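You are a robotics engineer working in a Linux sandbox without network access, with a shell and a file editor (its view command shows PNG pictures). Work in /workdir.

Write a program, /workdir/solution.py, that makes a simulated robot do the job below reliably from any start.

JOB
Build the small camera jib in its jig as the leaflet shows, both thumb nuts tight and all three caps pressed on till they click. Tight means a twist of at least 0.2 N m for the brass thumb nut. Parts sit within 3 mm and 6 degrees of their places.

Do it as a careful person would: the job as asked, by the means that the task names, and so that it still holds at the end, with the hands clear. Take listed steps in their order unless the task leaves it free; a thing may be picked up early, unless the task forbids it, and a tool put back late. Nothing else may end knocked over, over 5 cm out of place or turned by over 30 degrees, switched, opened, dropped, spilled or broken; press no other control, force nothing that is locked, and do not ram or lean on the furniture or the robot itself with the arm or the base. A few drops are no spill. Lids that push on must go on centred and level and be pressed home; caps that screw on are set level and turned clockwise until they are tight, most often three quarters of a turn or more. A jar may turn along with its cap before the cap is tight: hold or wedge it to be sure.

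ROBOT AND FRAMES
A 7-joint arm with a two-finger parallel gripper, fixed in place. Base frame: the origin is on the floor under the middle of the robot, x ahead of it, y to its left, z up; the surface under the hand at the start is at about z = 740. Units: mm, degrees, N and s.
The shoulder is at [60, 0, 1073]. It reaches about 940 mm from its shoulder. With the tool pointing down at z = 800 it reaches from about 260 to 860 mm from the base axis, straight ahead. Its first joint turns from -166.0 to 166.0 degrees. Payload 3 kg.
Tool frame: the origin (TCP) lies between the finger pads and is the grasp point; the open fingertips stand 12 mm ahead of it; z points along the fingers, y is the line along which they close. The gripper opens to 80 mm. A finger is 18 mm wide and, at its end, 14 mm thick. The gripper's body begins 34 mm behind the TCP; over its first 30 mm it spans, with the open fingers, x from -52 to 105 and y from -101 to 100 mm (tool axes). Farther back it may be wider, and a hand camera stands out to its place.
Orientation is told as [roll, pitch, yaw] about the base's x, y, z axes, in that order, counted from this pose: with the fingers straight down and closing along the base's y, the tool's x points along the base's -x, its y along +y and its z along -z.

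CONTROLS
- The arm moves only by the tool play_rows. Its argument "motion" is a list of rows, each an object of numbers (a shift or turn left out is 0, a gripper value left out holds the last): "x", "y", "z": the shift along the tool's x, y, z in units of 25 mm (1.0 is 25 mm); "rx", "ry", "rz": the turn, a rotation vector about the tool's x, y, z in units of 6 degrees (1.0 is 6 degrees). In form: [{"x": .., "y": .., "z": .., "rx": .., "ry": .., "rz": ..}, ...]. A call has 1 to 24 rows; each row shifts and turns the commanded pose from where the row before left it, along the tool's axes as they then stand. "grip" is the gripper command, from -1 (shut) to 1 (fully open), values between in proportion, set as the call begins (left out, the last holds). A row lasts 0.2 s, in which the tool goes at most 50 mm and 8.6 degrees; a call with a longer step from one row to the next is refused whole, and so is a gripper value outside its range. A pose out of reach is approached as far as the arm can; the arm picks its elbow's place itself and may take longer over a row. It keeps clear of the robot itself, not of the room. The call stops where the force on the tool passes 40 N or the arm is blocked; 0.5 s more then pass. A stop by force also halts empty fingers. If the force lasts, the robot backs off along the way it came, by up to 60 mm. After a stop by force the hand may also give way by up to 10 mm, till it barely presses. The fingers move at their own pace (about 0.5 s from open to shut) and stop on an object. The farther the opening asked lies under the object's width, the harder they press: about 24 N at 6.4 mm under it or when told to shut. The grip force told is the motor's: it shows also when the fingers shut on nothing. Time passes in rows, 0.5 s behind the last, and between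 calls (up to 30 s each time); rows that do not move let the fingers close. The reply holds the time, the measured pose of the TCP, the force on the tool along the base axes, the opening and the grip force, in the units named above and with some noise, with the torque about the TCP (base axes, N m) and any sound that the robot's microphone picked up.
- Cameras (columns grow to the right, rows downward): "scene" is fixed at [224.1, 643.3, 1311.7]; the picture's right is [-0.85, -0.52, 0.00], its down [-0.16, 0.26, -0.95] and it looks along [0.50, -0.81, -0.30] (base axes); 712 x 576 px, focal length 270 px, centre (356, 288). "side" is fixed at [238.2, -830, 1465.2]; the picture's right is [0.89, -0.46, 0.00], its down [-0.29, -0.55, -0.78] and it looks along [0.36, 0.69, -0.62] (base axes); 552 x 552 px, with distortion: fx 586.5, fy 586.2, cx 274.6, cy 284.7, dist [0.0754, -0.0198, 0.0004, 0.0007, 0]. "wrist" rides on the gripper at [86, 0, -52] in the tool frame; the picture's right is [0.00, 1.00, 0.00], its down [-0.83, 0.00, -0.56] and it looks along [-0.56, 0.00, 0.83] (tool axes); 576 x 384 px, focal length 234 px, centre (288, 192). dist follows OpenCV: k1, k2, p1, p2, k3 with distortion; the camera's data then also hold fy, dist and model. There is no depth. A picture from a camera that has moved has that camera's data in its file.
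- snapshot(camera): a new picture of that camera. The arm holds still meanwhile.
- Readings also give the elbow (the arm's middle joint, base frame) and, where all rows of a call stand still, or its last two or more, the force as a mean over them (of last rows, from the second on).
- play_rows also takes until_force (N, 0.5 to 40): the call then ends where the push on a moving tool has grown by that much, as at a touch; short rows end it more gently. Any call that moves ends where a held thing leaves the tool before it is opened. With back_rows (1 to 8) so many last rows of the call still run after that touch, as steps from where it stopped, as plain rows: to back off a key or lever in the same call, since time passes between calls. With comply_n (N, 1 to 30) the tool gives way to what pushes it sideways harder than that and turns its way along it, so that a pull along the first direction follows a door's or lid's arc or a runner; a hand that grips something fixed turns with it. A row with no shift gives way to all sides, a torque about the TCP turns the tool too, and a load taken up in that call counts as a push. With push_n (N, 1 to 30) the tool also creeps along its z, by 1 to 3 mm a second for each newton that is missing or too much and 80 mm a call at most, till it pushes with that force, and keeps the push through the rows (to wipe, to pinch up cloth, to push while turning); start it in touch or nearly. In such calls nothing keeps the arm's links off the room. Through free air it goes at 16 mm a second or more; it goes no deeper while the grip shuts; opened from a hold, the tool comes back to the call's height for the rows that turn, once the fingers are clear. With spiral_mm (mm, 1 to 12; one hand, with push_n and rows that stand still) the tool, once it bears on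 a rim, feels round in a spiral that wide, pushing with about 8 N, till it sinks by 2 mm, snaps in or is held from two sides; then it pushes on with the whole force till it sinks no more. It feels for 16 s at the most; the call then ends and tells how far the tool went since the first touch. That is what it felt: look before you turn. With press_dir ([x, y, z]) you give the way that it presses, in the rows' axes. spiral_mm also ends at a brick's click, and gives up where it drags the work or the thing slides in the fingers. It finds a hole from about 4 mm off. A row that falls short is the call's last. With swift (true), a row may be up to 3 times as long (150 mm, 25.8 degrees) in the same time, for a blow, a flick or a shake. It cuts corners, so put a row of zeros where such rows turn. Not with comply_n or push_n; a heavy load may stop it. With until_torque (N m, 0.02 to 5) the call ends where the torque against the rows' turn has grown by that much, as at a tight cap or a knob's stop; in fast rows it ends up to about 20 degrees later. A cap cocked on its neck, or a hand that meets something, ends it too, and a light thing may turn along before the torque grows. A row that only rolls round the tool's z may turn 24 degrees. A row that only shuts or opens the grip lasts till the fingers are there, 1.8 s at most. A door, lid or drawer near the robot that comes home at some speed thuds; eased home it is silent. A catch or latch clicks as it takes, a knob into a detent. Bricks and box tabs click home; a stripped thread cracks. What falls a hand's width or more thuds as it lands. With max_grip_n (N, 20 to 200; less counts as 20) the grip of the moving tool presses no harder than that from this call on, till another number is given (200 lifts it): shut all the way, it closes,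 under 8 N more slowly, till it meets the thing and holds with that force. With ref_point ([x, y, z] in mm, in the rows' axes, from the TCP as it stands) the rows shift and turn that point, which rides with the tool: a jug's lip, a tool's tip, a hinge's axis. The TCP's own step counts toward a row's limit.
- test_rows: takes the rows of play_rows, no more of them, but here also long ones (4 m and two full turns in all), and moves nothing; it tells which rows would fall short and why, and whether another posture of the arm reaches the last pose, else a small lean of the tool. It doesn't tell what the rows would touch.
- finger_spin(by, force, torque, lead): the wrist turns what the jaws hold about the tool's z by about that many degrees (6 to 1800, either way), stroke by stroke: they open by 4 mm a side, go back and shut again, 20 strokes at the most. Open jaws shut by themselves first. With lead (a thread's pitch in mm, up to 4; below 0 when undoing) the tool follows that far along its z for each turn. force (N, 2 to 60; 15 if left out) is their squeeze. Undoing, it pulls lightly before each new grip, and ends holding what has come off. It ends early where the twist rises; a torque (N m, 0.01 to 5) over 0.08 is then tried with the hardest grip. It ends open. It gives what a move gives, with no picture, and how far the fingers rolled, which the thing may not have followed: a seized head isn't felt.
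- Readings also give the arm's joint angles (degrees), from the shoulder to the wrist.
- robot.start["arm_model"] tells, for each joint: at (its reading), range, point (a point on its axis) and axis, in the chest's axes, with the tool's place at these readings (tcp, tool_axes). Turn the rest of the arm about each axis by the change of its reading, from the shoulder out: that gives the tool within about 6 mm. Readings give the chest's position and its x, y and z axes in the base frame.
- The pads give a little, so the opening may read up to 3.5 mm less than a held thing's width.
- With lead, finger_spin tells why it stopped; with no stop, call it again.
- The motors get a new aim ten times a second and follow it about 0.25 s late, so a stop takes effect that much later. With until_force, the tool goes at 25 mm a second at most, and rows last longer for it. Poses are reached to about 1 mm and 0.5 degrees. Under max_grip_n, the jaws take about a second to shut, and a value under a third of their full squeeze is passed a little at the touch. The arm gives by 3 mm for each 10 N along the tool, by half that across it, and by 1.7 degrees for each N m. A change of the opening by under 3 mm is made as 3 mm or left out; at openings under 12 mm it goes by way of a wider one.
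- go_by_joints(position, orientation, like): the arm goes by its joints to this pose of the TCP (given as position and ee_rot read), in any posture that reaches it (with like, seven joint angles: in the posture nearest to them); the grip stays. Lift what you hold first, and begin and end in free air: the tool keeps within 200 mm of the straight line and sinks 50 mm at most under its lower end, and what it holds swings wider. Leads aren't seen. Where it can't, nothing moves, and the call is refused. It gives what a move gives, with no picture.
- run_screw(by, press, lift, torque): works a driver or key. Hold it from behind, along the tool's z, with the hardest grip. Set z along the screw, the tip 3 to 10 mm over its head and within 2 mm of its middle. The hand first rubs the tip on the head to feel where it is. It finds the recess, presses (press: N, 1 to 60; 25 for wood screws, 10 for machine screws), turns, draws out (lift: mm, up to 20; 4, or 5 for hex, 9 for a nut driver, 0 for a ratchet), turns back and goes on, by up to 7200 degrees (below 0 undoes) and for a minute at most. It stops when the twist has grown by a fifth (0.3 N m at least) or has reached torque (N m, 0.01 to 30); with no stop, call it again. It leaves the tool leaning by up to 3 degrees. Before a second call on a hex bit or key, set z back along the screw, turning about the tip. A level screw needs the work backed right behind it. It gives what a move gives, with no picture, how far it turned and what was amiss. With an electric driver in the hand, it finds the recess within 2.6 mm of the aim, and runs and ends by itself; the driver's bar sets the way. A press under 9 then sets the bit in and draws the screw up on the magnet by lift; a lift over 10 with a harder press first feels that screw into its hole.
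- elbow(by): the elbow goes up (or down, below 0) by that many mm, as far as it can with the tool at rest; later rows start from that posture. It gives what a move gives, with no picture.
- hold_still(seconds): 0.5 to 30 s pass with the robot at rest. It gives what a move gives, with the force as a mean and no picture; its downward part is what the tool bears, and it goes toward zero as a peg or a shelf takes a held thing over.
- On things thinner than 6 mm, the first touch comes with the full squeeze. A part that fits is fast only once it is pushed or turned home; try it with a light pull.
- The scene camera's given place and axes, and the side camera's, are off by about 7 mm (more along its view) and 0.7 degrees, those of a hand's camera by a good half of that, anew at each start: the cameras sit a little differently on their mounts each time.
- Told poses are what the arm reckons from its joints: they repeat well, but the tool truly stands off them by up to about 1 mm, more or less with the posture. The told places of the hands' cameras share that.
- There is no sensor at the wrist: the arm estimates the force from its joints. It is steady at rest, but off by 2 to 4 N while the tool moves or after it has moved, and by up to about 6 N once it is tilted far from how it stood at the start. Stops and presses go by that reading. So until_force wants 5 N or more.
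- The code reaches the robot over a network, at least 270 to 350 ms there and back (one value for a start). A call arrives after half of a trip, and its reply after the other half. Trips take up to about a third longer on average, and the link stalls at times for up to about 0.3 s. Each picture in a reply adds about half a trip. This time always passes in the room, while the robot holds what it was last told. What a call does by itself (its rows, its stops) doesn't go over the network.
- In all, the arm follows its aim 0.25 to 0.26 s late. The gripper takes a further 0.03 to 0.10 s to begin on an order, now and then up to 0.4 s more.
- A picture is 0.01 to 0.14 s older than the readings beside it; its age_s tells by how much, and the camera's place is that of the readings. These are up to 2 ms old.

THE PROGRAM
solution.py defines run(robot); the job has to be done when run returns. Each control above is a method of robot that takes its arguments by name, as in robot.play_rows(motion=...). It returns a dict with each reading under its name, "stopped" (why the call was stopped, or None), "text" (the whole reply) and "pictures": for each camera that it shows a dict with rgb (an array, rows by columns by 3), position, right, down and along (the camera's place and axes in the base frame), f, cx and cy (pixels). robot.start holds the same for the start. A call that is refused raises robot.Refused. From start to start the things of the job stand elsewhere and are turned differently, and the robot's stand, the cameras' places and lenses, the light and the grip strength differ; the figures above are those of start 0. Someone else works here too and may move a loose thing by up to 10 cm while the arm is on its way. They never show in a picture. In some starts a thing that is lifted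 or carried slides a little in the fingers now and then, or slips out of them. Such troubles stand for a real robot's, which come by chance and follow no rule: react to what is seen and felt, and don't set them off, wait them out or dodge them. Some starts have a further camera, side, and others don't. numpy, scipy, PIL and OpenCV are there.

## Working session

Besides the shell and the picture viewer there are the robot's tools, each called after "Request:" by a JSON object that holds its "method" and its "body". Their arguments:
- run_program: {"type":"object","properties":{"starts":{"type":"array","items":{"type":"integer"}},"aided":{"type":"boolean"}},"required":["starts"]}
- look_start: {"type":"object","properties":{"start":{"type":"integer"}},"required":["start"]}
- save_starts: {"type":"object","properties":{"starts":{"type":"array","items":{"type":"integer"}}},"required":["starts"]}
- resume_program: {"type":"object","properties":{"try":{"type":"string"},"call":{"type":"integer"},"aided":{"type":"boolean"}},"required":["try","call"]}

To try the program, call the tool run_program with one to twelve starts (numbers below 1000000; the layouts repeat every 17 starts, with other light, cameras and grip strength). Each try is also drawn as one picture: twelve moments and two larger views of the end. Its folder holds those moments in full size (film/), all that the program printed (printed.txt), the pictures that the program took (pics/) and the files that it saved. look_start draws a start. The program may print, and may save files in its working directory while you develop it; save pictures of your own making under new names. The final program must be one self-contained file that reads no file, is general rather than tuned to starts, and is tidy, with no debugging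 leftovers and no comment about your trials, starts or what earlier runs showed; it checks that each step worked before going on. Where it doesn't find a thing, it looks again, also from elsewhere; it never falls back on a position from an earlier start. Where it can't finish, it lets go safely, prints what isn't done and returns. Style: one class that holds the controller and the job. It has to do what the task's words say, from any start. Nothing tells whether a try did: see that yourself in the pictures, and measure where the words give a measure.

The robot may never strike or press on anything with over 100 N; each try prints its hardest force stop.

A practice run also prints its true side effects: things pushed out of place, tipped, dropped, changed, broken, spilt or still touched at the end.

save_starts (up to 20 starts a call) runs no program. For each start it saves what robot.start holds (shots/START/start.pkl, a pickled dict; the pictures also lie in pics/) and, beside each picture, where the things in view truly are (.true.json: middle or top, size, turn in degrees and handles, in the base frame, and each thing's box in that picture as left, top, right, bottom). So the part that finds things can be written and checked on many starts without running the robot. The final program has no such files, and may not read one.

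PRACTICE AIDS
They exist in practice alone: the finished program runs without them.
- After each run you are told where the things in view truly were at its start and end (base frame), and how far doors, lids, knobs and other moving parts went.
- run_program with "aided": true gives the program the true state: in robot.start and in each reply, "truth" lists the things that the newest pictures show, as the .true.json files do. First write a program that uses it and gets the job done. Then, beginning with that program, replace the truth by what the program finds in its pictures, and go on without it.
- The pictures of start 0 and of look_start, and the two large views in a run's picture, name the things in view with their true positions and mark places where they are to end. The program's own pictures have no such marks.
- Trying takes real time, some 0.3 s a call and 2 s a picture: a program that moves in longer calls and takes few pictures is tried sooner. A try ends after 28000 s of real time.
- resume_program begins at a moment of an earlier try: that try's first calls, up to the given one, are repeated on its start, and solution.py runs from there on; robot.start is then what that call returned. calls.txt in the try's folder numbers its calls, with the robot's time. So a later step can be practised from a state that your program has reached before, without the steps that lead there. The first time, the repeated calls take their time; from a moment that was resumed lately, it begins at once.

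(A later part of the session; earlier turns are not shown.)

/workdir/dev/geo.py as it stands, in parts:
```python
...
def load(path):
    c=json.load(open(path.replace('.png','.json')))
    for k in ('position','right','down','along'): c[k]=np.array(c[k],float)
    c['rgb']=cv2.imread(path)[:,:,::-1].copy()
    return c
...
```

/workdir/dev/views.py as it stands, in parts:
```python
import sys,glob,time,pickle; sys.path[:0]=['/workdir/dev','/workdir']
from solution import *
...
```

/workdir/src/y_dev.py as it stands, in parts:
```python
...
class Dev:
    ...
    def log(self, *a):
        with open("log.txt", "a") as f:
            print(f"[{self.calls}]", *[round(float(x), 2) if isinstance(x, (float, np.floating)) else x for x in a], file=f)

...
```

Request:
{"method": "run_program", "body": {"starts": [17,18,19,21,22,23]}}

```text
start 17: the program ran to its end; ended at 1482 s after 772 calls; force stops 4, the hardest at 40 N; side effects: none; picture: runs/021_start17/film.png
truly, at the start (base frame, mm): mast bracket middle [795.0, 184.0, 761.0], turned -88.0 degrees; camera bracket middle [801.0, -435.0, 763.0], turned -87.0 degrees; spacer middle [460.0, -314.0, 744.0], turned -64.0 degrees; spacer middle [520.0, -427.0, 744.0], turned -110.0 degrees; spacer middle [556.0, -381.0, 744.0], turned -95.0 degrees; spacer middle [640.0, -415.0, 744.0], turned -101.0 degrees; jib boom middle [543.0, -129.0, 765.0], turned -96.0 degrees; leveling bar middle [629.0, -110.0, 746.0], turned -87.0 degrees; large counterweight middle [551.0, 123.0, 747.0], turned -94.0 degrees; small counterweight middle [594.0, 259.0, 746.0], turned -59.0 degrees; brass thumb nut middle [683.0, 128.0, 748.0], turned -122.0 degrees; pin cap middle [696.0, -553.0, 747.0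], turned -111.0 degrees; brass thumb nut middle [751.0, 278.0, 748.0], turned -114.0 degrees; pin cap middle [699.0, -512.0, 747.0], turned -103.0 degrees; post cap middle [703.0, 258.0, 748.0], turned -93.0 degrees
truly, at the end (base frame, mm): mast bracket middle [748.0, -75.0, 773.0], turned -90.0 degrees; camera bracket middle [755.0, -331.0, 775.0], turned -90.0 degrees; spacer middle [792.0, -315.0, 770.0], turned -19.0 degrees; spacer middle [737.0, -315.0, 770.0], turned -65.0 degrees; spacer middle [739.0, -75.0, 770.0], turned -64.0 degrees; spacer middle [793.0, -74.0, 770.0], turned -85.0 degrees; jib boom middle [738.0, -129.0, 799.0], turned -90.0 degrees; leveling bar middle [793.0, -195.0, 780.0], turned -90.0 degrees; large counterweight middle [738.0, 56.0, 793.0], turned -49.0 degrees; small counterweight middle [739.0, 56.0, 806.0], turned -88.0 degrees; brass thumb nut middle [793.0, -75.0, 794.0], turned -147.0 degrees; pin cap middle [737.0, -315.0, 794.0], turned -107.0 degrees; brass thumb nut middle [738.0, -74.0, 794.0], turned 160.0 degrees; pin cap middle [792.0, -315.0, 794.0], turned -107.0 degrees; post cap middle [738.0, 56.0, 821.0], turned -107.0 degrees; leaflet middle [968.0, -99.0, 873.0], turned -85.0 degrees
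thumb nut: the thumb nut has slid in the fingers
thumb nut: the thumb nut slipped out of the fingers
The jib is built.

start 18: the program ran to its end; ended at 1406 s after 714 calls; force stops 8, the hardest at 42 N; side effects: none; picture: runs/021_start18/film.png
truly, at the start (base frame, mm): mast bracket middle [838.0, 165.0, 761.0], turned -82.0 degrees; camera bracket middle [760.0, -402.0, 763.0], turned -98.0 degrees; spacer middle [610.0, -324.0, 744.0], turned -71.0 degrees; spacer middle [511.0, -457.0, 744.0], turned -119.0 degrees; spacer middle [639.0, -375.0, 744.0], turned -69.0 degrees; spacer middle [692.0, -481.0, 744.0], turned -113.0 degrees; jib boom middle [535.0, -193.0, 765.0], turned -90.0 degrees; leveling bar middle [634.0, -52.0, 746.0], turned -78.0 degrees; large counterweight middle [569.0, 133.0, 747.0], turned -55.0 degrees; small counterweight middle [538.0, 257.0, 746.0], turned -84.0 degrees; brass thumb nut middle [861.0, 261.0, 748.0], turned -127.0 degrees; pin cap middle [650.0, -561.0, 747.0], turned -77.0 degrees; brass thumb nut middle [691.0, 134.0, 748.0], turned -99.0 degrees; pin cap middle [738.0, -518.0, 747.0], turned -115.0 degrees; post cap middle [743.0, 223.0, 748.0], turned -109.0 degrees
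truly, at the end (base frame, mm): mast bracket middle [748.0, -75.0, 773.0], turned -90.0 degrees; camera bracket middle [756.0, -331.0, 775.0], turned -90.0 degrees; spacer middle [737.0, -75.0, 770.0], turned -40.0 degrees; spacer middle [739.0, -315.0, 770.0], turned -74.0 degrees; spacer middle [793.0, -75.0, 770.0], turned -68.0 degrees; spacer middle [794.0, -315.0, 770.0], turned -82.0 degrees; jib boom middle [739.0, -130.0, 799.0], turned -90.0 degrees; leveling bar middle [793.0, -194.0, 780.0], turned -90.0 degrees; large counterweight middle [739.0, 54.0, 793.0], turned -10.0 degrees; small counterweight middle [738.0, 54.0, 806.0], turned -114.0 degrees; brass thumb nut middle [738.0, -75.0, 794.0], turned -168.0 degrees; pin cap middle [738.0, -315.0, 794.0], turned -63.0 degrees; brass thumb nut middle [793.0, -75.0, 794.0], turned -126.0 degrees; pin cap middle [793.0, -315.0, 794.0], turned -112.0 degrees; post cap middle [739.0, 55.0, 821.0], turned -122.0 degrees; leaflet middle [946.0, -179.0, 873.0], turned -93.0 degrees
camera bracket: the camera bracket slipped out of the fingers
The jib is built.

start 19: the program ran to its end; ended at 1378 s after 732 calls; force stops 10, the hardest at 41 N; side effects: none; picture: runs/021_start19/film.png
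truly, at the start (base frame, mm): mast bracket middle [818.0, 165.0, 761.0], turned -95.0 degrees; camera bracket middle [820.0, -469.0, 763.0], turned -106.0 degrees; spacer middle [497.0, -328.0, 744.0], turned -80.0 degrees; spacer middle [487.0, -424.0, 744.0], turned -96.0 degrees; spacer middle [605.0, -382.0, 744.0], turned -126.0 degrees; spacer middle [556.0, -385.0, 744.0], turned -93.0 degrees; jib boom middle [541.0, -99.0, 765.0], turned -79.0 degrees; leveling bar middle [633.0, -200.0, 746.0], turned -95.0 degrees; large counterweight middle [592.0, 165.0, 747.0], turned -86.0 degrees; small counterweight middle [665.0, 155.0, 746.0], turned -99.0 degrees; brass thumb nut middle [741.0, 222.0, 748.0], turned -98.0 degrees; pin cap middle [527.0, -512.0, 747.0], turned -129.0 degrees; brass thumb nut middle [878.0, 241.0, 748.0], turned -69.0 degrees; pin cap middle [732.0, -429.0, 747.0], turned -97.0 degrees; post cap middle [748.0, 107.0, 748.0], turned -73.0 degrees
truly, at the end (base frame, mm): mast bracket middle [748.0, -75.0, 773.0], turned -90.0 degrees; camera bracket middle [756.0, -331.0, 775.0], turned -90.0 degrees; spacer middle [737.0, -75.0, 770.0], turned -50.0 degrees; spacer middle [738.0, -315.0, 770.0], turned -52.0 degrees; spacer middle [792.0, -75.0, 770.0], turned -96.0 degrees; spacer middle [793.0, -315.0, 770.0], turned -49.0 degrees; jib boom middle [738.0, -130.0, 799.0], turned -90.0 degrees; leveling bar middle [792.0, -195.0, 780.0], turned 90.0 degrees; large counterweight middle [738.0, 56.0, 793.0], turned -41.0 degrees; small counterweight middle [738.0, 55.0, 806.0], turned -101.0 degrees; brass thumb nut middle [793.0, -75.0, 794.0], turned -136.0 degrees; pin cap middle [738.0, -315.0, 794.0], turned -113.0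 degrees; brass thumb nut middle [738.0, -75.0, 794.0], turned -110.0 degrees; pin cap middle [793.0, -315.0, 794.0], turned -96.0 degrees; post cap middle [738.0, 55.0, 821.0], turned -85.0 degrees; leaflet middle [982.0, -176.0, 873.0], turned -77.0 degrees
spacer: the spacer has slid in the fingers
thumb nut: the thumb nut is not on its pin
The jib is built.

start 21: the program ran to its end; ended at 1351 s after 706 calls; force stops 8, the hardest at 42 N; side effects: none; picture: runs/021_start21/film.png
truly, at the start (base frame, mm): mast bracket middle [768.0, 141.0, 761.0], turned -116.0 degrees; camera bracket middle [888.0, -312.0, 763.0], turned -107.0 degrees; spacer middle [612.0, -296.0, 744.0], turned -76.0 degrees; spacer middle [696.0, -508.0, 744.0], turned -67.0 degrees; spacer middle [593.0, -364.0, 744.0], turned -84.0 degrees; spacer middle [631.0, -453.0, 744.0], turned -78.0 degrees; jib boom middle [521.0, -147.0, 765.0], turned -98.0 degrees; leveling bar middle [608.0, -65.0, 746.0], turned -97.0 degrees; large counterweight middle [587.0, 145.0, 747.0], turned -110.0 degrees; small counterweight middle [508.0, 105.0, 746.0], turned -83.0 degrees; brass thumb nut middle [738.0, 269.0, 748.0], turned -112.0 degrees; pin cap middle [680.0, -558.0, 747.0], turned -60.0 degrees; brass thumb nut middle [793.0, 248.0, 748.0], turned -96.0 degrees; pin cap middle [691.0, -394.0, 747.0], turned -92.0 degrees; post cap middle [662.0, 224.0, 748.0], turned -110.0 degrees
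truly, at the end (base frame, mm): mast bracket middle [748.0, -75.0, 773.0], turned -90.0 degrees; camera bracket middle [756.0, -331.0, 775.0], turned -90.0 degrees; spacer middle [793.0, -75.0, 770.0], turned -46.0 degrees; spacer middle [738.0, -315.0, 770.0], turned -38.0 degrees; spacer middle [738.0, -76.0, 770.0], turned -57.0 degrees; spacer middle [793.0, -316.0, 770.0], turned -34.0 degrees; jib boom middle [738.0, -130.0, 799.0], turned -90.0 degrees; leveling bar middle [793.0, -195.0, 780.0], turned 90.0 degrees; large counterweight middle [738.0, 55.0, 793.0], turned -64.0 degrees; small counterweight middle [738.0, 55.0, 806.0], turned -99.0 degrees; brass thumb nut middle [738.0, -75.0, 794.0], turned -153.0 degrees; pin cap middle [738.0, -315.0, 794.0], turned -53.0 degrees; brass thumb nut middle [793.0, -75.0, 794.0], turned -134.0 degrees; pin cap middle [793.0, -315.0, 794.0], turned -47.0 degrees; post cap middle [738.0, 55.0, 821.0], turned -125.0 degrees; leaflet middle [994.0, -29.0, 873.0], turned -86.0 degrees
The jib is built.

start 22: the program ran to its end; ended at 1649 s after 847 calls; force stops 7, the hardest at 42 N; side effects: none; picture: runs/021_start22/film.png
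truly, at the start (base frame, mm): mast bracket middle [703.0, 137.0, 761.0], turned -126.0 degrees; camera bracket middle [843.0, -440.0, 763.0], turned -75.0 degrees; spacer middle [529.0, -335.0, 744.0], turned -67.0 degrees; spacer middle [594.0, -486.0, 744.0], turned -60.0 degrees; spacer middle [747.0, -404.0, 744.0], turned -86.0 degrees; spacer middle [648.0, -455.0, 744.0], turned -78.0 degrees; jib boom middle [570.0, -58.0, 765.0], turned -96.0 degrees; leveling bar middle [649.0, -174.0, 746.0], turned -87.0 degrees; large counterweight middle [485.0, 36.0, 747.0], turned -65.0 degrees; small counterweight middle [547.0, 265.0, 746.0], turned -79.0 degrees; brass thumb nut middle [743.0, 217.0, 748.0], turned -66.0 degrees; pin cap middle [540.0, -448.0, 747.0], turned -111.0 degrees; brass thumb nut middle [831.0, 270.0, 748.0], turned -75.0 degrees; pin cap middle [757.0, -524.0, 747.0], turned -90.0 degrees; post cap middle [553.0, 188.0, 748.0], turned -71.0 degrees
truly, at the end (base frame, mm): mast bracket middle [748.0, -75.0, 773.0], turned -90.0 degrees; camera bracket middle [756.0, -331.0, 775.0], turned -90.0 degrees; spacer middle [738.0, -75.0, 770.0], turned -37.0 degrees; spacer middle [793.0, -315.0, 770.0], turned -15.0 degrees; spacer middle [738.0, -315.0, 770.0], turned -72.0 degrees; spacer middle [793.0, -75.0, 770.0], turned -33.0 degrees; jib boom middle [738.0, -131.0, 799.0], turned -90.0 degrees; leveling bar middle [792.0, -195.0, 780.0], turned -90.0 degrees; large counterweight middle [739.0, 55.0, 793.0], turned -6.0 degrees; small counterweight middle [739.0, 55.0, 806.0], turned -108.0 degrees; brass thumb nut middle [793.0, -75.0, 794.0], turned -106.0 degrees; pin cap middle [793.0, -315.0, 794.0], turned -96.0 degrees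; brass thumb nut middle [738.0, -75.0, 794.0], turned -125.0 degrees; pin cap middle [738.0, -315.0, 794.0], turned -88.0 degrees; post cap middle [739.0, 54.0, 821.0], turned -86.0 degrees; leaflet middle [998.0, 6.0, 873.0], turned -81.0 degrees
spacer: the spacer is not where it was
spacer: the spacer is not where it was
The jib is built.

start 23: the program ran to its end; ended at 1347 s after 688 calls; force stops 6, the hardest at 43 N; side effects: none; picture: runs/021_start23/film.png
truly, at the start (base frame, mm): mast bracket middle [741.0, 157.0, 761.0], turned -78.0 degrees; camera bracket middle [729.0, -403.0, 763.0], turned -96.0 degrees; spacer middle [587.0, -388.0, 744.0], turned -97.0 degrees; spacer middle [498.0, -424.0, 744.0], turned -70.0 degrees; spacer middle [642.0, -405.0, 744.0], turned -78.0 degrees; spacer middle [613.0, -447.0, 744.0], turned -109.0 degrees; jib boom middle [541.0, -155.0, 765.0], turned -76.0 degrees; leveling bar middle [651.0, -108.0, 746.0], turned -94.0 degrees; large counterweight middle [534.0, 119.0, 747.0], turned -90.0 degrees; small counterweight middle [632.0, 140.0, 746.0], turned -91.0 degrees; brass thumb nut middle [849.0, 247.0, 748.0], turned -115.0 degrees; pin cap middle [685.0, -468.0, 747.0], turned -106.0 degrees; brass thumb nut middle [739.0, 272.0, 748.0], turned -114.0 degrees; pin cap middle [797.0, -466.0, 747.0], turned -90.0 degrees; post cap middle [668.0, 238.0, 748.0], turned -68.0 degrees
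truly, at the end (base frame, mm): mast bracket middle [748.0, -75.0, 773.0], turned -90.0 degrees; camera bracket middle [756.0, -331.0, 775.0], turned -90.0 degrees; spacer middle [738.0, -75.0, 770.0], turned -67.0 degrees; spacer middle [738.0, -315.0, 770.0], turned -25.0 degrees; spacer middle [792.0, -75.0, 770.0], turned -60.0 degrees; spacer middle [792.0, -315.0, 770.0], turned -65.0 degrees; jib boom middle [738.0, -130.0, 799.0], turned -90.0 degrees; leveling bar middle [792.0, -195.0, 780.0], turned 90.0 degrees; large counterweight middle [738.0, 54.0, 793.0], turned -44.0 degrees; small counterweight middle [737.0, 55.0, 806.0], turned -105.0 degrees; brass thumb nut middle [793.0, -75.0, 794.0], turned -153.0 degrees; pin cap middle [738.0, -315.0, 794.0], turned -106.0 degrees; brass thumb nut middle [738.0, -75.0, 794.0], turned -152.0 degrees; pin cap middle [793.0, -315.0, 794.0], turned -93.0 degrees; post cap middle [737.0, 55.0, 821.0], turned -82.0 degrees; leaflet middle [1030.0, -89.0, 873.0], turned -91.0 degrees
The jib is built.
```

```bash
cd /workdir
for d in runs/021_*; do echo == $d; grep -E "pick thumb|nut [0-9-]|rub|started|TROUBLE" $d/log.txt | grep -v "seen\|check" | sed -E 's/\[([0-9]+)\] +/\1 /; s/ +/ /g' | cut -c1-80 | tr '\n' ';'; echo; done
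```

```text
== runs/021_start17
23 map boom 543,-129 -96 s0.72; levelling bar 629,-109 -87 s0.78; mast bracket 7;192 pick thumb nut 0 5.0 lean 0 yaw -0.0 0.0 open 35.4 early 0 cost 8.85;203 started [-0.59 -1.93 6.79];296 nut 0.3 [792.67 -73.57 804.5 ] 32.5 -90.0 90.0;317 nut 0.3 [792.99 -73.57 804.5 ] 31.5 -90.0 90.0;325 rub 0.08 [-3.7, -4.3, 32.7] False;335 rub -0.05 [-1.3, -4.4, 32.1] False;346 rub 0.22 [-0.7, 0.1, 31.0] False;357 rub -0.07 [-3.7, 0.1, 3.0] True;367 rub -0.06 [-1.0, 0.3, 3.0] True;377 rub 0.04 [-2.7, -0.9, 4.2] True;386 rub 0.28 [0.8, -2.2, 33.5] False;395 pick thumb nut 0 5.0 lean 0 yaw 15.0 -0.0 open 41.4 early 0 cost 6.54;403 TROUBLE the thumb nut has slid in the fingers;420 map large counterweight 550,124 -0 s0.84; small counterweight 594,260 -0 s0.;423 pick thumb nut 0 5.0 lean 0 yaw 15.0 -0.0 open 41.4 early 0 cost 6.54;430 TROUBLE the thumb nut slipped out of the fingers;445 map large counterweight 551,124 -0 s0.84; small counterweight 595,260 -0 s0.;448 pick thumb nut 0 5.0 lean 0 yaw 30.0 -0.0 open 41.4 early 0 cost 6.39;457 started [ 1.63 -0.4 7.8 ];546 nut 0.4 [738.39 -73.9 804.5 ] 31.7 -90.0 90.0;566 nut 0.5 [738.67 -73.9 804.5 ] 31.8 -90.0 90.0;576 rub 0.02 [-3.8, -6.6, 33.2] False;587 rub 0.04 [-3.3, -2.0, 6.1] True;595 rub -0.1 [-4.2, -1.3, 33.8] False;606 rub -0.08 [-6.6, -3.4, 34.2] False;617 rub 0.1 [-5.3, -0.1, 32.7] False;628 rub -0.13 [-5.7, -2.6, 34.3] False;639 rub -0.02 [-4.1, -2.4, 34.3] False;649 rub -0.12 [-1.1, -4.5, 33.8] False;
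== runs/021_start18
23 map boom 535,-195 -90 s0.70; levelling bar 634,-53 -78 s0.50; mast bracket 83;53 TROUBLE the camera bracket slipped out of the fingers;68 map boom 535,-194 -90 s0.72; levelling bar 634,-54 -78 s0.77; camera bracket ;200 pick thumb nut 0 5.0 lean 0 yaw 0.0 0.0 open 41.4 early 0 cost 6.86;211 started [ 0.16 -1.41 6.69];304 nut 0.0 [793.1 -74.99 804.5 ] 29.1 -90.0 90.0;323 nut 0.0 [793.03 -74.99 804.5 ] 29.0 -90.0 90.0;333 rub -0.15 [-6.1, 1.7, 5.0] True;343 rub 0.16 [-6.5, -16.3, 33.2] False;354 rub 0.09 [-2.6, 1.8, 30.5] False;365 rub 0.11 [-2.4, 1.7, 30.7] False;376 rub 0.24 [-3.4, -5.1, 31.7] False;385 pick thumb nut 0 5.0 lean 18 yaw 15.0 0.0 open 41.4 early 0 cost 12.08;397 pick thumb nut 0 5.0 lean 0 yaw 0.0 0.0 open 41.4 early 0 cost 6.31;409 started [-0.08 -1.05 6.7 ];504 nut 0.1 [737.83 -75.05 804.5 ] 28.8 -90.0 90.0;523 nut 0.2 [738.01 -75.04 804.5 ] 28.8 -90.0 90.0;533 rub -0.02 [-2.1, 0.1, 2.5] True;541 rub -0.13 [-2.1, -0.5, 30.1] False;551 rub -0.09 [-1.9, -0.3, 2.2] True;559 rub -0.22 [-2.3, 0.5, 4.2] True;567 rub 0.05 [-2.4, 0.4, 1.0] True;575 rub -0.24 [-2.3, 1.2, 1.6] True;583 rub -0.2 [-0.9, 0.4, 1.6] True;593 rub -0.18 [-0.8, 1.9, 1.3] True;
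== runs/021_start19
23 map boom 540,-98 -79 s0.71; levelling bar 631,-200 85 s0.48; mast bracket 818;103 TROUBLE the spacer has slid in the fingers;120 map boom 540,-99 -79 s0.68; levelling bar 631,-201 85 s0.54; large counterwe;213 pick thumb nut 0 5.0 lean 0 yaw 15.0 0.0 open 41.4 early 0 cost 6.26;223 started [-0.12 -0.84 6.79];314 nut -0.1 [793.1 -74.96 804.5 ] 35.2 -90.0 90.0;334 nut -0.2 [792.82 -74.96 804.5 ] 35.1 -90.0 90.0;342 pick thumb nut 0 5.0 lean 24 yaw 15.0 0.0 open 41.4 early 0 cost 15.13;354 pick thumb nut 0 5.0 lean 0 yaw 0.0 0.0 open 41.4 early 0 cost 6.46;367 started [ 0.14 -0.47 6.79];419 TROUBLE the thumb nut is not on its pin;516 nut -0.1 [738.09 -74.84 804.5 ] 34.9 -90.0 90.0;539 nut -0.2 [737.82 -74.84 804.5 ] 34.6 -90.0 90.0;547 rub -0.18 [-0.3, -1.2, 4.9] True;555 rub -0.05 [0.2, -1.7, 3.2] True;563 rub -0.09 [-0.6, -1.7, 2.7] True;571 rub 0.08 [-3.7, -2.0, 5.1] True;579 rub -0.07 [-0.2, -0.3, 6.0] True;587 rub 0.1 [-1.3, -1.0, 3.0] True;595 rub 0.07 [-1.5, -1.8, 4.1] True;604 rub -0.14 [-2.2, -0.4, 3.5] True;
== runs/021_start21
23 map boom 521,-147 -98 s0.73; levelling bar 608,-65 83 s0.67; mast bracket 768;192 pick thumb nut 0 5.0 lean 0 yaw 15.0 0.0 open 41.4 early 0 cost 6.31;205 started [ 0.09 -0.06 6.7 ];299 nut 0.0 [793.27 -76.14 804.5 ] 20.4 -90.0 90.0;319 nut 0.1 [792.89 -76.14 804.5 ] 19.6 -90.0 90.0;329 rub 0.05 [-1.4, -0.6, 34.3] False;338 rub 0.13 [-2.4, -5.5, 32.9] False;347 rub 0.23 [-0.5, -5.2, 32.3] False;358 rub 0.31 [-1.7, 1.2, 32.6] False;367 pick thumb nut 0 5.0 lean 0 yaw 15.0 -0.0 open 41.4 early 0 cost 6.53;379 started [-0.64 -0.22 6.79];472 nut 0.1 [738.27 -75.68 804.5 ] 20.2 -90.0 90.0;490 nut 0.2 [738.04 -75.68 804.5 ] 19.8 -90.0 90.0;499 rub -0.05 [-1.4, 0.6, 2.2] True;509 rub 0.01 [-3.8, 0.4, 4.6] True;519 rub -0.13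 [1.2, 2.5, 2.1] True;527 rub -0.15 [1.1, -0.6, 1.1] True;535 rub 0.04 [-0.9, -0.1, 2.8] True;543 rub 0.08 [-1.6, -0.5, 3.6] True;551 rub -0.08 [-0.2, 0.9, 1.6] True;561 rub 0.05 [-2.1, -0.2, 3.7] True;
== runs/021_start22
23 map boom 570,-57 -96 s0.65; levelling bar 648,-174 -87 s0.51; mast bracket 70;150 map boom 570,-57 -96 s0.69; levelling bar 648,-174 -87 s0.68; large counterw;167 TROUBLE the spacer is not where it was;182 map boom 570,-57 -96 s0.67; levelling bar 648,-174 -87 s0.54; large counterw;189 TROUBLE the spacer is not where it was;204 map boom 570,-57 -96 s0.65; levelling bar 648,-174 -87 s0.56; large counterw;275 pick thumb nut 0 5.0 lean 0 yaw 15.0 -0.0 open 41.4 early 0 cost 6.23;287 started [ 0.27 -0.08 7.39];379 nut 0.1 [792.44 -75.22 804.5 ] 28.0 -90.0 90.0;399 nut 0.1 [792.76 -75.22 804.5 ] 28.1 -90.0 90.0;409 rub 0.07 [0.0, -1.1, 29.7] False;419 rub 0.14 [-3.9, -2.4, 31.4] False;430 rub 0.2 [-2.8, -5.8, 31.9] False;441 rub 0.09 [-2.4, 1.8, 31.2] False;451 rub 0.18 [-0.5, -1.6, 32.3] False;462 rub -0.04 [-1.2, 1.6, 2.2] True;470 rub 0.11 [-2.1, -4.8, 31.3] False;479 rub 0.04 [-2.0, -2.8, 31.1] False;488 pick thumb nut 0 5.0 lean 12 yaw 15.0 15.0 open 41.4 early 0 cost 9.18;502 pick thumb nut 0 5.0 lean 0 yaw 15.0 0.0 open 41.4 early 0 cost 6.32;515 started [-0.22 -0.79 6.89];602 nut 0.1 [737.48 -74.91 804.5 ] 27.7 -90.0 90.0;623 nut 0.3 [737.7 -74.91 804.5 ] 27.8 -90.0 90.0;633 rub 0.12 [-2.6, 0.7, 3.9] True;641 rub -0.09 [-1.3, 0.2, 2.2] True;651 rub 0.21 [-2.2, 2.0, 32.6] False;662 rub 0.16 [-1.6, -0.4, 31.9] False;673 rub 0.0 [-1.0, 1.6, 3.4] True;683 rub -0.05 [-0.3, -0.2, 1.1] True;693 rub -0.04 [-1.5, 0.3, 3.7] True;701 rub -0.13 [-0.4, -0.7, 2.1] True;
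== runs/021_start23
23 map boom 541,-155 -76 s0.78; levelling bar 651,-108 86 s0.65; mast bracket 74;187 pick thumb nut 0 5.0 lean 12 yaw 15.0 -0.0 open 41.4 early 0 cost 8.9;201 pick thumb nut 0 5.0 lean 0 yaw 0.0 0.0 open 41.4 early 0 cost 6.14;212 started [-0.95 -0.83 7.3 ];304 nut 0.1 [792.37 -75.37 804.5 ] 23.4 -90.0 90.0;326 nut 0.0 [792.49 -75.37 804.5 ] 24.5 -90.0 90.0;336 rub 0.45 [-2.6, -2.8, 33.1] False;347 rub 0.21 [1.4, -3.9, 30.9] False;356 rub 0.09 [1.4, -4.3, 30.4] False;367 rub 0.25 [-3.2, -2.7, 31.9] False;376 pick thumb nut 0 5.0 lean 0 yaw 15.0 0.0 open 41.4 early 0 cost 6.54;387 started [-1.89 -2.92 7.19];474 nut 0.1 [737.63 -75.08 804.5 ] 23.9 -90.0 90.0;493 nut 0.0 [737.56 -75.08 804.5 ] 24.4 -90.0 90.0;503 rub -0.08 [1.4, -1.0, 4.2] True;513 rub -0.07 [-2.6, -0.2, 5.4] True;523 rub -0.04 [0.1, -0.6, 4.9] True;531 rub 0.03 [-2.4, -0.4, 5.7] True;539 rub 0.11 [-0.7, -1.2, 5.6] True;549 rub -0.05 [-0.8, 0.1, 4.7] True;557 rub -0.01 [0.8, -4.4, 32.5] False;567 rub 0.41 [1.9, -1.5, 30.5] False;
```

```bash
cd /workdir && awk -F'[][]' '$2>=486 && $2<=519' runs/021_start21/log.txt | cut -c1-200 | sed -E 's/ +/ /g'; echo; awk -F'[][]' '$2>=321 && $2<=339' runs/021_start21/log.txt | cut -c1-200 | sed -E 's/ +/ /g'
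```

```text
[486] > [737.9, -75.7, 823.2] [-0.1, 0.0, -90.0] F [0.1, 0.5, -0.9] T [-0.26, -0.02, 0.02] w 36.1 0.0 
[487] > grip=-1 [737.9, -75.8, 824.1] [-0.1, 0.0, -90.0] F [0.0, 0.4, -1.1] T [-0.16, -0.02, 0.09] w 0.0 15.7 
[488] > [737.9, -75.8, 824.1] [-0.1, 0.0, -90.0] F [-0.1, 0.5, -1.0] T [-0.18, -0.02, 0.09] w 0.0 15.5 
[489] > push_n=7 [738.3, -76.0, 814.2] [0.0, 0.0, -90.0] F [-3.4, 1.1, 7.0] T [-0.33, 0.05, 0.2] w 0.0 15.3 
[490] > [737.9, -75.9, 819.3] [-0.1, 0.0, -90.0] F [0.3, 0.6, -1.6] T [-0.34, -0.14, -0.07] w 0.0 15.2 
[490] nut 0.2 [738.04 -75.68 804.5 ] 19.8 -90.0 90.0
[491] > [738.2, -75.9, 824.6] [0.0, 0.0, -90.0] F [0.1, 0.7, -2.1] T [-0.23, -0.16, 0.0] w 0.0 14.7 
[492] > grip=-0.74 [738.2, -75.9, 824.5] [-0.1, 0.0, -90.0] F [0.1, 0.9, -2.0] T [-0.25, -0.16, 0.0] w 10.0 0.2 
[493] > [738.3, -75.8, 825.1] [-0.3, 0.2, 71.8] F [0.5, 0.1, 0.2] T [-0.19, 0.04, 0.01] w 10.0 0.0 
[494] > [737.8, -75.9, 822.9] [0.1, 0.0, 84.7] F [-0.7, -0.1, -0.5] T [-0.16, -0.26, -0.06] w 10.0 0.0 
[495] > [737.8, -75.4, 824.1] [0.1, 0.0, 85.0] F [-0.3, -0.2, -1.1] T [-0.25, -0.13, -0.05] w 10.0 0.2 
[496] > push_n=7 [738.1, -75.4, 814.2] [0.0, 0.0, 85.0] F [-2.8, 0.1, 8.2] T [-0.12, 0.01, 0.09] w 10.3 0.8 
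[497] > push_n=30 comply_n=3 [738.7, -75.5, 814.2] [0.0, 0.0, 85.1] F [-1.4, 0.3, 30.0] T [-0.25, 0.06, 0.1] w 11.4 2.7 
[498] > [738.7, -75.5, 814.2] [0.0, 0.0, 85.1] F [-3.3, 0.5, 33.7] T [-0.22, 0.11, 0.11] w 11.4 3.1 
[499] > [740.1, -75.5, 814.3] [0.1, -0.1, 80.3] F [-1.4, 0.6, 2.2] T [-0.22, -0.1, 0.06] w 10.0 0.1 STOP row 3: the force on the tool passed its limit at 40 N (the readings are from after the sto
[499] rub -0.05 [-1.4, 0.6, 2.2] True
[500] > push_n=2 [740.2, -75.5, 814.3] [0.1, -0.1, 80.2] F [-1.1, 0.5, 2.2] T [-0.22, -0.11, 0.05] w 9.8 0.0 
[501] > [739.5, -75.2, 821.9] [0.1, -0.1, 80.2] F [-0.1, 0.1, -1.2] T [-0.05, -0.05, 0.07] w 10.0 0.0 
[502] > grip=-0.74 [739.8, -75.2, 822.0] [0.1, -0.1, 80.2] F [0.0, 0.4, -0.9] T [-0.09, -0.05, 0.07] w 10.0 0.0 
[503] > [738.4, -76.0, 824.8] [0.1, -0.1, 85.0] F [0.2, 0.8, -0.5] T [-0.2, -0.03, 0.04] w 10.0 0.0 
[504] > [738.1, -76.5, 823.8] [0.1, -0.1, 85.0] F [0.5, 0.4, -0.3] T [-0.24, -0.03, 0.02] w 10.0 0.0 
[505] > [738.3, -74.9, 824.1] [-0.3, 0.2, 85.0] F [0.6, 0.2, -0.5] T [-0.16, 0.02, 0.2] w 10.0 0.0 
[506] > push_n=7 [738.1, -74.9, 814.4] [-0.2, 0.2, 85.0] F [-2.8, 0.6, 8.2] T [-0.08, 0.05, 0.09] w 10.7 0.9 
[507] > push_n=30 comply_n=3 [738.1, -75.0, 814.3] [-0.1, 0.1, 85.0] F [-1.1, 0.7, 29.7] T [-0.1, 0.16, 0.01] w 10.7 1.3 
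[508] > [738.2, -75.0, 814.2] [-0.1, 0.1, 85.0] F [-4.4, 1.9, 33.8] T [-0.09, 0.2, -0.02] w 10.7 2.0 
[509] > [738.4, -77.3, 814.1] [0.1, 0.0, 51.0] F [-3.8, 0.4, 4.6] T [-0.17, 0.0, -0.01] w 10.0 0.1 STOP row 6: the force on the tool passed its limit at 42 N (the readings are from after the stop
[509] rub 0.01 [-3.8, 0.4, 4.6] True
[510] > push_n=2 [738.4, -77.3, 814.1] [0.0, 0.0, 50.9] F [-0.5, 0.5, 2.7] T [-0.15, 0.02, 0.02] w 10.0 0.2 
[511] > [738.2, -76.4, 823.1] [0.0, -0.1, 50.9] F [0.2, 0.2, -0.5] T [-0.2, 0.03, -0.02] w 10.0 0.0 
[512] > grip=-0.74 [738.4, -76.4, 823.3] [0.0, -0.1, 50.9] F [0.2, 0.2, -0.3] T [-0.2, 0.03, -0.01] w 10.0 0.1 
[513] > [738.0, -76.4, 823.6] [0.0, 0.2, 85.4] F [-0.5, -0.1, -1.8] T [-0.24, -0.23, 0.04] w 10.0 0.1 
[514] > [738.5, -76.0, 823.7] [0.4, -0.1, 84.7] F [-0.6, -0.5, -1.0] T [-0.17, 0.0, 0.2] w 10.0 0.2 
[515] > [737.9, -75.2, 824.3] [-0.4, -0.2, 85.2] F [-0.7, -0.2, -1.5] T [-0.12, -0.13, 0.17] w 10.0 0.0 
[516] > push_n=7 [738.0, -75.6, 814.4] [-0.3, -0.1, 85.2] F [-3.4, -0.6, 8.0] T [-0.15, 0.1, 0.2] w 10.7 1.2 
[517] > push_n=30 comply_n=3 [738.2, -75.5, 814.2] [-0.1, 0.1, 85.2] F [-0.9, -0.8, 29.6] T [-0.04, 0.15, 0.21] w 10.9 2.0 
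[518] > [738.2, -75.5, 814.2] [-0.1, 0.1, 85.2] F [-2.5, -0.7, 33.0] T [-0.03, 0.18, 0.21] w 10.9 1.8 
[519] > [737.9, -77.8, 814.2] [0.0, -0.1, 44.3] F [1.2, 2.5, 2.1] T [-0.08, 0.1, 0.08] w 10.2 0.0 STOP row 6: the force on the tool passed its limit at 41 N (the readings are from after the stop)
[519] rub -0.13 [1.2, 2.5, 2.1] True

[321] > grip=-0.74 [792.6, -76.6, 823.8] [0.0, 0.0, -89.8] F [-0.1, -0.6, -0.8] T [-0.1, 0.02, -0.07] w 10.0 0.1 
[322] > [792.5, -76.4, 824.2] [-0.2, 0.0, 77.9] F [-0.9, 0.4, -0.8] T [-0.13, -0.16, 0.1] w 10.0 0.1 
[323] > [792.6, -76.2, 823.1] [0.2, -0.3, 85.2] F [-0.3, 0.2, -0.6] T [-0.04, -0.14, 0.1] w 10.0 0.0 
[324] > [792.8, -75.5, 825.3] [-0.4, 0.1, 84.6] F [0.3, -0.1, -0.5] T [-0.16, -0.04, 0.04] w 10.0 0.1 
[325] > [793.4, -76.2, 823.1] [0.3, 0.2, 85.1] F [0.8, -0.9, -0.3] T [0.02, 0.1, 0.03] w 10.0 0.1 
[326] > push_n=7 [793.6, -76.6, 814.2] [0.1, 0.2, 85.1] F [-1.8, 0.2, 7.0] T [-0.01, 0.02, 0.12] w 9.3 0.0 
[327] > push_n=30 comply_n=3 [794.7, -76.7, 814.1] [0.1, 0.0, 85.2] F [-2.4, 0.3, 30.0] T [-0.07, 0.01, 0.06] w 10.9 1.6 
[328] > [794.7, -76.7, 814.1] [0.1, 0.0, 85.2] F [-4.0, 0.6, 33.1] T [-0.07, 0.07, 0.06] w 10.9 1.7 
[329] > [795.2, -77.9, 814.0] [0.0, 0.0, -84.2] F [-1.4, -0.6, 34.3] T [-0.17, 0.01, 0.11] w 9.8 0.0 
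[329] rub 0.05 [-1.4, -0.6, 34.3] False
[330] > push_n=2 [790.3, -76.6, 814.4] [-0.9, 0.2, -84.5] F [0.8, -2.1, 3.3] T [-0.21, -0.11, 0.04] w 10.2 0.3 
[331] > [789.8, -76.0, 822.2] [-1.1, 0.2, -84.4] F [-0.2, 0.9, -0.1] T [-0.27, -0.04, 0.25] w 10.0 0.0 
[332] > grip=-0.74 [790.0, -76.2, 822.6] [-1.0, 0.2, -84.4] F [-0.2, 0.8, 0.0] T [-0.27, -0.04, 0.25] w 10.0 0.0 
[333] > [792.7, -75.6, 825.9] [0.0, 0.3, 78.1] F [-1.4, 0.6, -0.7] T [-0.28, -0.2, 0.05] w 10.0 0.0 
[334] > [792.6, -76.0, 823.3] [-0.1, 0.0, 84.9] F [-0.3, -0.2, -0.6] T [-0.13, -0.12, 0.07] w 10.0 0.1 
[335] > push_n=7 [793.5, -76.8, 814.1] [-0.1, 0.0, 84.7] F [-3.1, 0.0, 7.0] T [-0.22, -0.12, 0.17] w 10.5 0.9 
[336] > push_n=30 comply_n=3 [794.2, -76.7, 814.0] [0.1, -0.1, 85.0] F [-2.8, 0.6, 29.9] T [-0.28, -0.11, 0.07] w 11.5 2.8 
[337] > [794.3, -76.7, 814.0] [0.1, -0.1, 85.0] F [-4.7, 0.4, 33.3] T [-0.24, -0.06, 0.08] w 11.5 2.6 
[338] > [795.0, -80.2, 814.1] [0.0, 0.0, -85.0] F [-2.4, -5.5, 32.9] T [-0.13, 0.05, 0.21] w 10.0 0.3 
[338] rub 0.13 [-2.4, -5.5, 32.9] False
[339] > push_n=2 [791.1, -77.7, 814.5] [-0.9, 0.3, -85.4] F [0.7, -3.3, 2.0] T [-0.1, -0.06, -0.01] w 10.0 0.6 
```

```bash
cd /workdir && awk -F'[][]' '$2>=412 && $2<=422' runs/021_start19/log.txt | cut -c1-200 | sed -E 's/ +/ /g'; echo;  awk -F'[][]' '$2>=382 && $2<=402' runs/021_start23/log.txt | cut -c1-200 | sed -E 's/ +/ /g'
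```

```text
[412] > [737.1, -75.3, 805.9] [0.1, 0.1, 76.3] F [-0.1, -1.9, -1.4] T [0.12, 0.07, -0.24] w 36.1 0.1 
[413] > [737.8, -74.8, 803.8] [0.1, 0.1, 90.0] F [1.4, -1.4, 0.5] T [0.03, 0.04, -0.07] w 36.1 0.0 
[414] > grip=-1 [738.1, -74.3, 804.0] [0.1, 0.1, 89.8] F [0.3, -1.2, 0.3] T [0.16, 0.12, -0.07] w 25.1 34.8 
[415] > [737.4, -76.8, 803.2] [-0.1, -0.2, -90.6] F [-2.2, -4.9, 1.1] T [0.08, -0.13, -0.16] w 25.1 34.8 
[416] > grip=-0.1 [737.5, -77.0, 803.2] [0.0, -0.2, -90.9] F [0.3, -0.8, 1.3] T [0.04, -0.14, -0.17] w 36.1 0.1 
[417] > [738.6, -72.0, 804.4] [0.0, 0.0, 77.0] F [1.4, -1.5, -0.3] T [0.18, 0.08, -0.24] w 36.1 0.2 
[418] > [738.6, -75.1, 804.3] [0.0, 0.0, 90.0] F [-0.9, -1.0, 0.3] T [0.14, -0.08, -0.21] w 36.1 0.1 
[419] > grip=-1 [738.0, -74.9, 804.4] [0.2, 0.1, 89.9] F [-1.1, -1.0, 0.5] T [0.05, -0.18, -0.18] w 30.1 4.9 STOP row 1: the force on the tool passed its limit at 40 N (the readings are from after
[419] TROUBLE the thumb nut is not on its pin
[420] > grip=0.052 [738.0, -74.9, 804.5] [0.2, 0.1, 89.9] F [-1.0, -0.9, 0.6] T [0.05, -0.18, -0.17] w 41.8 0.1 
[421] > [737.7, -74.4, 844.8] [0.2, 0.1, 89.9] F [-0.7, -0.7, -0.6] T [0.08, -0.09, -0.2] w 41.8 0.1 
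[422] > grip=1 [737.7, -74.6, 844.7] [0.2, 0.1, 89.9] F [-0.6, -0.7, -0.4] T [0.1, -0.08, -0.19] w 79.7 0.1 

[382] > [741.2, -75.4, 819.7] [0.3, 0.0, 0.3] F [0.2, -0.2, 1.3] T [-0.05, 0.21, 0.0] w 25.3 24.4 
[383] hold [-0.93 0.65 -0.03 -0.03 -0.34 0.01] 0.67 wide [-2.6 0.66 1. -0.08 -1.8 0.01] 0.79 shift 3.47
[383] local [ 0.26 -0.11 0.01 -0. 0. 0.05] 0.97
[384] > [738.9, -74.8, 818.9] [-0.2, 0.0, -0.1] F [0.1, -1.8, 0.7] T [0.17, 0.19, 0.08] w 25.3 24.0 
[385] > [740.9, -74.9, 820.1] [-0.1, 0.0, -0.1] F [0.8, -0.7, 0.5] T [0.1, 0.24, 0.08] w 25.3 23.8 
[386] > until_force=8 [740.7, -75.6, 810.0] [-0.1, 0.0, -0.2] F [-0.6, -0.5, 2.7] T [0.07, 0.13, 0.1] w 25.1 24.2 STOP row 5: force 
[386] down [ 0.61 -0.52 7.29]
[387] > [738.2, -78.0, 809.9] [-0.4, 0.0, -90.7] F [-11.0, -2.7, 7.2] T [-0.17, 0.22, -0.01] w 25.1 24.1 
[387] started [-1.89 -2.92 7.19]
[388] > grip=-0.17 [738.1, -78.1, 809.9] [-0.3, 0.1, -90.5] F [1.3, 0.2, 0.8] T [-0.06, 0.31, -0.07] w 33.1 0.2 
[389] > [740.7, -75.5, 847.7] [-0.2, 0.1, -90.5] F [0.3, -0.5, 0.9] T [-0.02, 0.17, -0.15] w 33.1 0.0 
[390] > max_grip_n=40 [740.7, -75.6, 848.1] [-0.1, 0.1, -90.5] F [0.4, 0.4, 0.6] T [-0.11, 0.16, -0.15] w 33.1 0.1 
[391] > grip=-0.1 [740.7, -75.6, 848.1] [-0.1, 0.1, -90.5] F [0.4, 0.3, 0.7] T [-0.11, 0.16, -0.15] w 35.9 0.1 
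[392] > [739.5, -74.4, 848.0] [-0.2, 0.2, 82.8] F [0.1, -0.6, 0.6] T [0.11, 0.08, -0.16] w 35.9 0.2 
[393] > [738.7, -74.8, 830.1] [0.0, -0.1, 89.8] F [0.4, -0.7, 1.5] T [0.15, 0.21, -0.2] w 35.9 0.1 
[394] > [740.3, -75.2, 803.8] [0.1, -0.1, 89.8] F [1.6, -1.1, 2.6] T [0.09, 0.29, -0.08] w 35.9 0.1 
[395] > [738.8, -75.8, 804.5] [0.1, -0.1, 90.3] F [0.4, -0.1, 1.3] T [0.02, 0.22, -0.1] w 35.9 0.1 
[396] > [738.6, -74.4, 804.4] [-0.1, 0.2, 89.9] F [-0.1, 0.2, 1.5] T [-0.05, 0.15, -0.06] w 35.9 0.1 
[397] > grip=-1 [738.0, -75.1, 803.8] [0.0, 0.1, 89.9] F [-2.6, 0.1, 2.1] T [-0.03, 0.25, -0.02] w 25.1 24.0 
[398] > [738.3, -75.8, 803.5] [-0.2, -0.1, -90.2] F [-4.6, -2.7, 3.5] T [0.22, 0.18, -0.08] w 25.1 24.2 
[399] > grip=-0.1 [738.3, -75.9, 803.5] [-0.1, -0.1, -90.2] F [0.9, -0.7, 2.5] T [0.19, 0.2, -0.06] w 35.9 0.2 
[400] > [738.4, -74.7, 802.6] [-0.2, 0.2, 76.5] F [0.9, 0.0, 1.5] T [0.04, 0.19, -0.15] w 35.9 0.0 
[401] > [739.7, -75.7, 805.3] [-0.1, -0.3, 89.6] F [-1.5, -0.2, 1.3] T [0.03, 0.02, -0.17] w 35.9 0.1 
[402] > [738.6, -74.6, 803.9] [0.2, 0.1, 90.1] F [0.2, -0.7, 2.2] T [0.13, 0.2, -0.17] w 35.9 0.1 
```

```bash
cd /workdir && cat > dev/nuts.py <<'EOF'
"""usage: nuts.py run_dir end_yaw_at_793 end_yaw_at_738 ... : angle of each nut past its set-on yaw"""
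import sys,re,json,glob,numpy as np
def rows(d):
    for l in open(d+'/log.txt'):
        m=re.match(r'\[(\d+)\]\s+> (.*?)\[(.*?)\] \[(.*?)\] F \[(.*?)\] T \[(.*?)\] w (\S+) (\S+)',l)
        if m: yield dict(n=int(m[1]),opt=m[2],p=eval(m[3]),r=eval(m[4]),F=eval(m[5]),T=eval(m[6]),w=float(m[7]),g=float(m[8]),l=l)
        else: yield dict(l=l,opt=None)
def seton(d):
    k=int(d.split('start')[1])%17
    tr={}
    for f in glob.glob(f'/workdir/shots/{k}/pics/*.true.json'):
        t=json.load(open(f)); t=t['things'] if isinstance(t,dict) else t
        for x in t:
            if 'nut' in x['name']: tr[tuple(np.round(np.array(x['centre'][:2])/20))]=[np.array(x['centre'][:2]),x['yaw'],'']
    nuts=list(tr.values()); out=[]; state=None; last=None; grip=0
    for r in rows(d):
        if 'pick thumb nut' in r['l']: state='picking'
        elif r['opt'] is not None:
            if state=='picking' and 'grip=-1' in r['opt'] and r['w']>20:
                nut=min(nuts,key=lambda n:np.linalg.norm(n[0]-r['p'][:2])); y0=r['r'][2]; state='held'; grip=r['g']
            elif state=='held' and ('left the tool' in r['l'] or ('grip=' in r['opt'] and 'grip=-1' not in r['opt'])):
                nut[1]+=r['r'][2]-y0; nut[0]=np.array(r['p'][:2]); state=None
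                if 'left' in r['l']: nut[2]+='?'
            last=r
        elif state=='held' and ' down ' in r['l']:
            nut[1]+=last['r'][2]-y0; nut[0]=np.array([0,0]); out.append((nut[1],nut[2])); state=None
    return out,grip
if __name__=='__main__':
    a=sys.argv[1:]
    for d,e1,e2 in zip(a[::3],a[1::3],a[2::3]):
        d=glob.glob(f'/workdir/runs/*_start{d}')[-1] if d.isdigit() else d
        out,g=seton(d)
        print(d[-12:],'grip',g,[f'{(y-float(e)+180)%360-180:.0f}{q}' for (y,q),e in zip(out,(e1,e2))])
EOF
python3 dev/nuts.py 17 -147 160 18 -126 -168 19 -136 -110 21 -134 -153 22 -106 -125 23 -153 -152
python3 - <<'EOF'
import sys; sys.path.insert(0,'/workdir/dev')
from nuts import *
for d in sorted(glob.glob('/workdir/runs/021_*')):
    R=[r for r in rows(d)]
    seq=[]
    for i,r in enumerate(R):
        if r['opt'] and 'grip=-0.1 ' in r['opt'] and R[i-1]['opt']=='' and R[i-1]['g']>10 and R[i-2]['opt'] and 'grip=-1' in R[i-2]['opt']:
            seq.append(f"{R[i-1]['T'][2]-r['T'][2]:.2f}")
        if ' nut ' in r['l'] and r['opt'] is None and '804' in r['l']: seq.append('|')
    print(d[-8:],' '.join(seq).replace('0.','.').replace('-.00','0').replace('.00','0'))
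EOF
```

```text
/021_start17 grip 32.1 ['25', '70?']
/021_start18 grip 28.6 ['27', '26']
/021_start19 grip 35.0 ['23', '30']
/021_start21 grip 19.8 ['23', '26']
/021_start22 grip 27.8 ['25', '27']
/021_start23 grip 23.8 ['22', '23']
_start17 | | | |
_start18 | | | |
_start19 | | | |
_start21 | | | |
_start22 | | | |
_start23 | | | |
```

```bash
cd /workdir && for s in 17 19; do grep -B1 -E "TROUBLE.*slid" runs/021_start$s/log.txt | cut -c1-200; done; grep -B3 -E "TROUBLE.*slipped" runs/021_start1[78]/log.txt | cut -c22-200; echo; awk -F'[][]' '$2>=133 && $2<=215' runs/021_start22/log.txt | grep -v "  > " | cut -c1-420 | sed -E 's/boom .*large counterweight/../'; grep -m1 " map " runs/021_start22/log.txt | grep -o "spacer.*"
```

```text
[403]   hold [ 1.82  0.42  0.25 -0.05  0.04  0.  ] 0.46 wide [-1.84  0.61  3.87 -0.02 -2.1   0.  ] 0.79 shift 4.97
[403] TROUBLE the thumb nut has slid in the fingers
[103]   hold [-0.5   0.21 -0.06 -0.06  0.02  0.  ] 0.45 wide [-4.16  0.58  2.56 -0.09 -2.56 -0.  ] 0.84 shift 5.73
[103] TROUBLE the spacer has slid in the fingers
txt-[428]     > until_force=10 [752.4, 279.9, 756.6] [0.2, -0.1, 15.0] F [-0.1, -1.2, 0.6] T [0.14, 0.09, 0.12] w 41.0 0.0  
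txt-[429]     > grip=-1 [752.2, 279.8, 756.6] [0.0, 0.4, 15.0] F [-0.2, -1.1, 1.6] T [0.12, 0.05, 0.05] w 24.8 32.1  
txt-[430]     >  [751.7, 279.5, 849.6] [0.0, 0.2, 15.0] F [-0.8, -0.4, 1.8] T [0.26, 0.0, 0.06] w 0.0 18.8 STOP row 5: the held thing left the tool 
txt:[430] TROUBLE the thumb nut slipped out of the fingers

txt-[51]     > until_force=10 [744.2, -383.6, 774.1] [-0.1, 0.1, -37.9] F [-1.3, -0.8, -0.3] T [0.2, -0.31, 0.12] w 24.4 0.1  
txt-[52]     > grip=-1 [744.2, -383.7, 774.3] [-0.1, 0.1, -37.9] F [-0.4, -0.6, -0.9] T [0.17, -0.32, 0.09] w 7.8 29.1  
txt-[53]     >  [742.4, -354.5, 832.4] [-0.2, 0.0, -34.5] F [0.7, -0.3, -0.2] T [0.2, -0.09, 0.06] w 0.0 20.1 STOP row 5: the held thing left the tool 
txt:[53] TROUBLE the camera bracket slipped out of the fingers

[137]   check spacer [ 0.9   0.16 -0.01  0.    0.   -0.  ] 0.73
[137] STEP spacer t 244.2
[150] map .. 484,37 -0 s0.83; small counterweight 547,265 0 s0.79; post cap 552,188 -0 s0.75; thumb nut 743,217 0 s0.75; thumb nut 830,270 0 s0.69; pin cap 539,-447 0 s0.80; spacer 746,-404 0 s0.70
[155]   seen spacer [ 746.44 -404.28  740.  ] 0.0 0.74 was [ 745.92 -403.93  740.  ]
[155]   drag spacer [-0. -1.  0.] -45.62
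[167] TROUBLE the spacer is not where it was
[182] map .. 485,37 -0 s0.79; small counterweight 547,265 0 s0.82; post cap 552,188 0 s0.64; thumb nut 743,218 -0 s0.75; thumb nut 831,270 -0 s0.74; pin cap 539,-447 0 s0.78; spacer 749,-432 0 s0.76
[189] TROUBLE the spacer is not where it was
[204] map .. 485,37 -0 s0.77; small counterweight 547,265 0 s0.81; post cap 552,188 -0 s0.65; thumb nut 831,270 -0 s0.77; thumb nut 743,217 -0 s0.73; pin cap 539,-447 0 s0.76; spacer 749,-432 0 s0.80
[209]   seen spacer [ 748.74 -432.17  740.  ] -0.0 0.64 was [ 749.11 -431.75  740.  ]
[209]   pick spacer 0 2.3 lean 12 yaw -30.0 -15.0 open 38 early 0 cost 15.82
[214]   still [ 0.41  0.37 -0.   -0.    0.   -0.  ] 0.71
spacer 528,-335 0 s0.82; spacer 593,-486 -0 s0.69; spacer 647,-455 -0 s0.65
```

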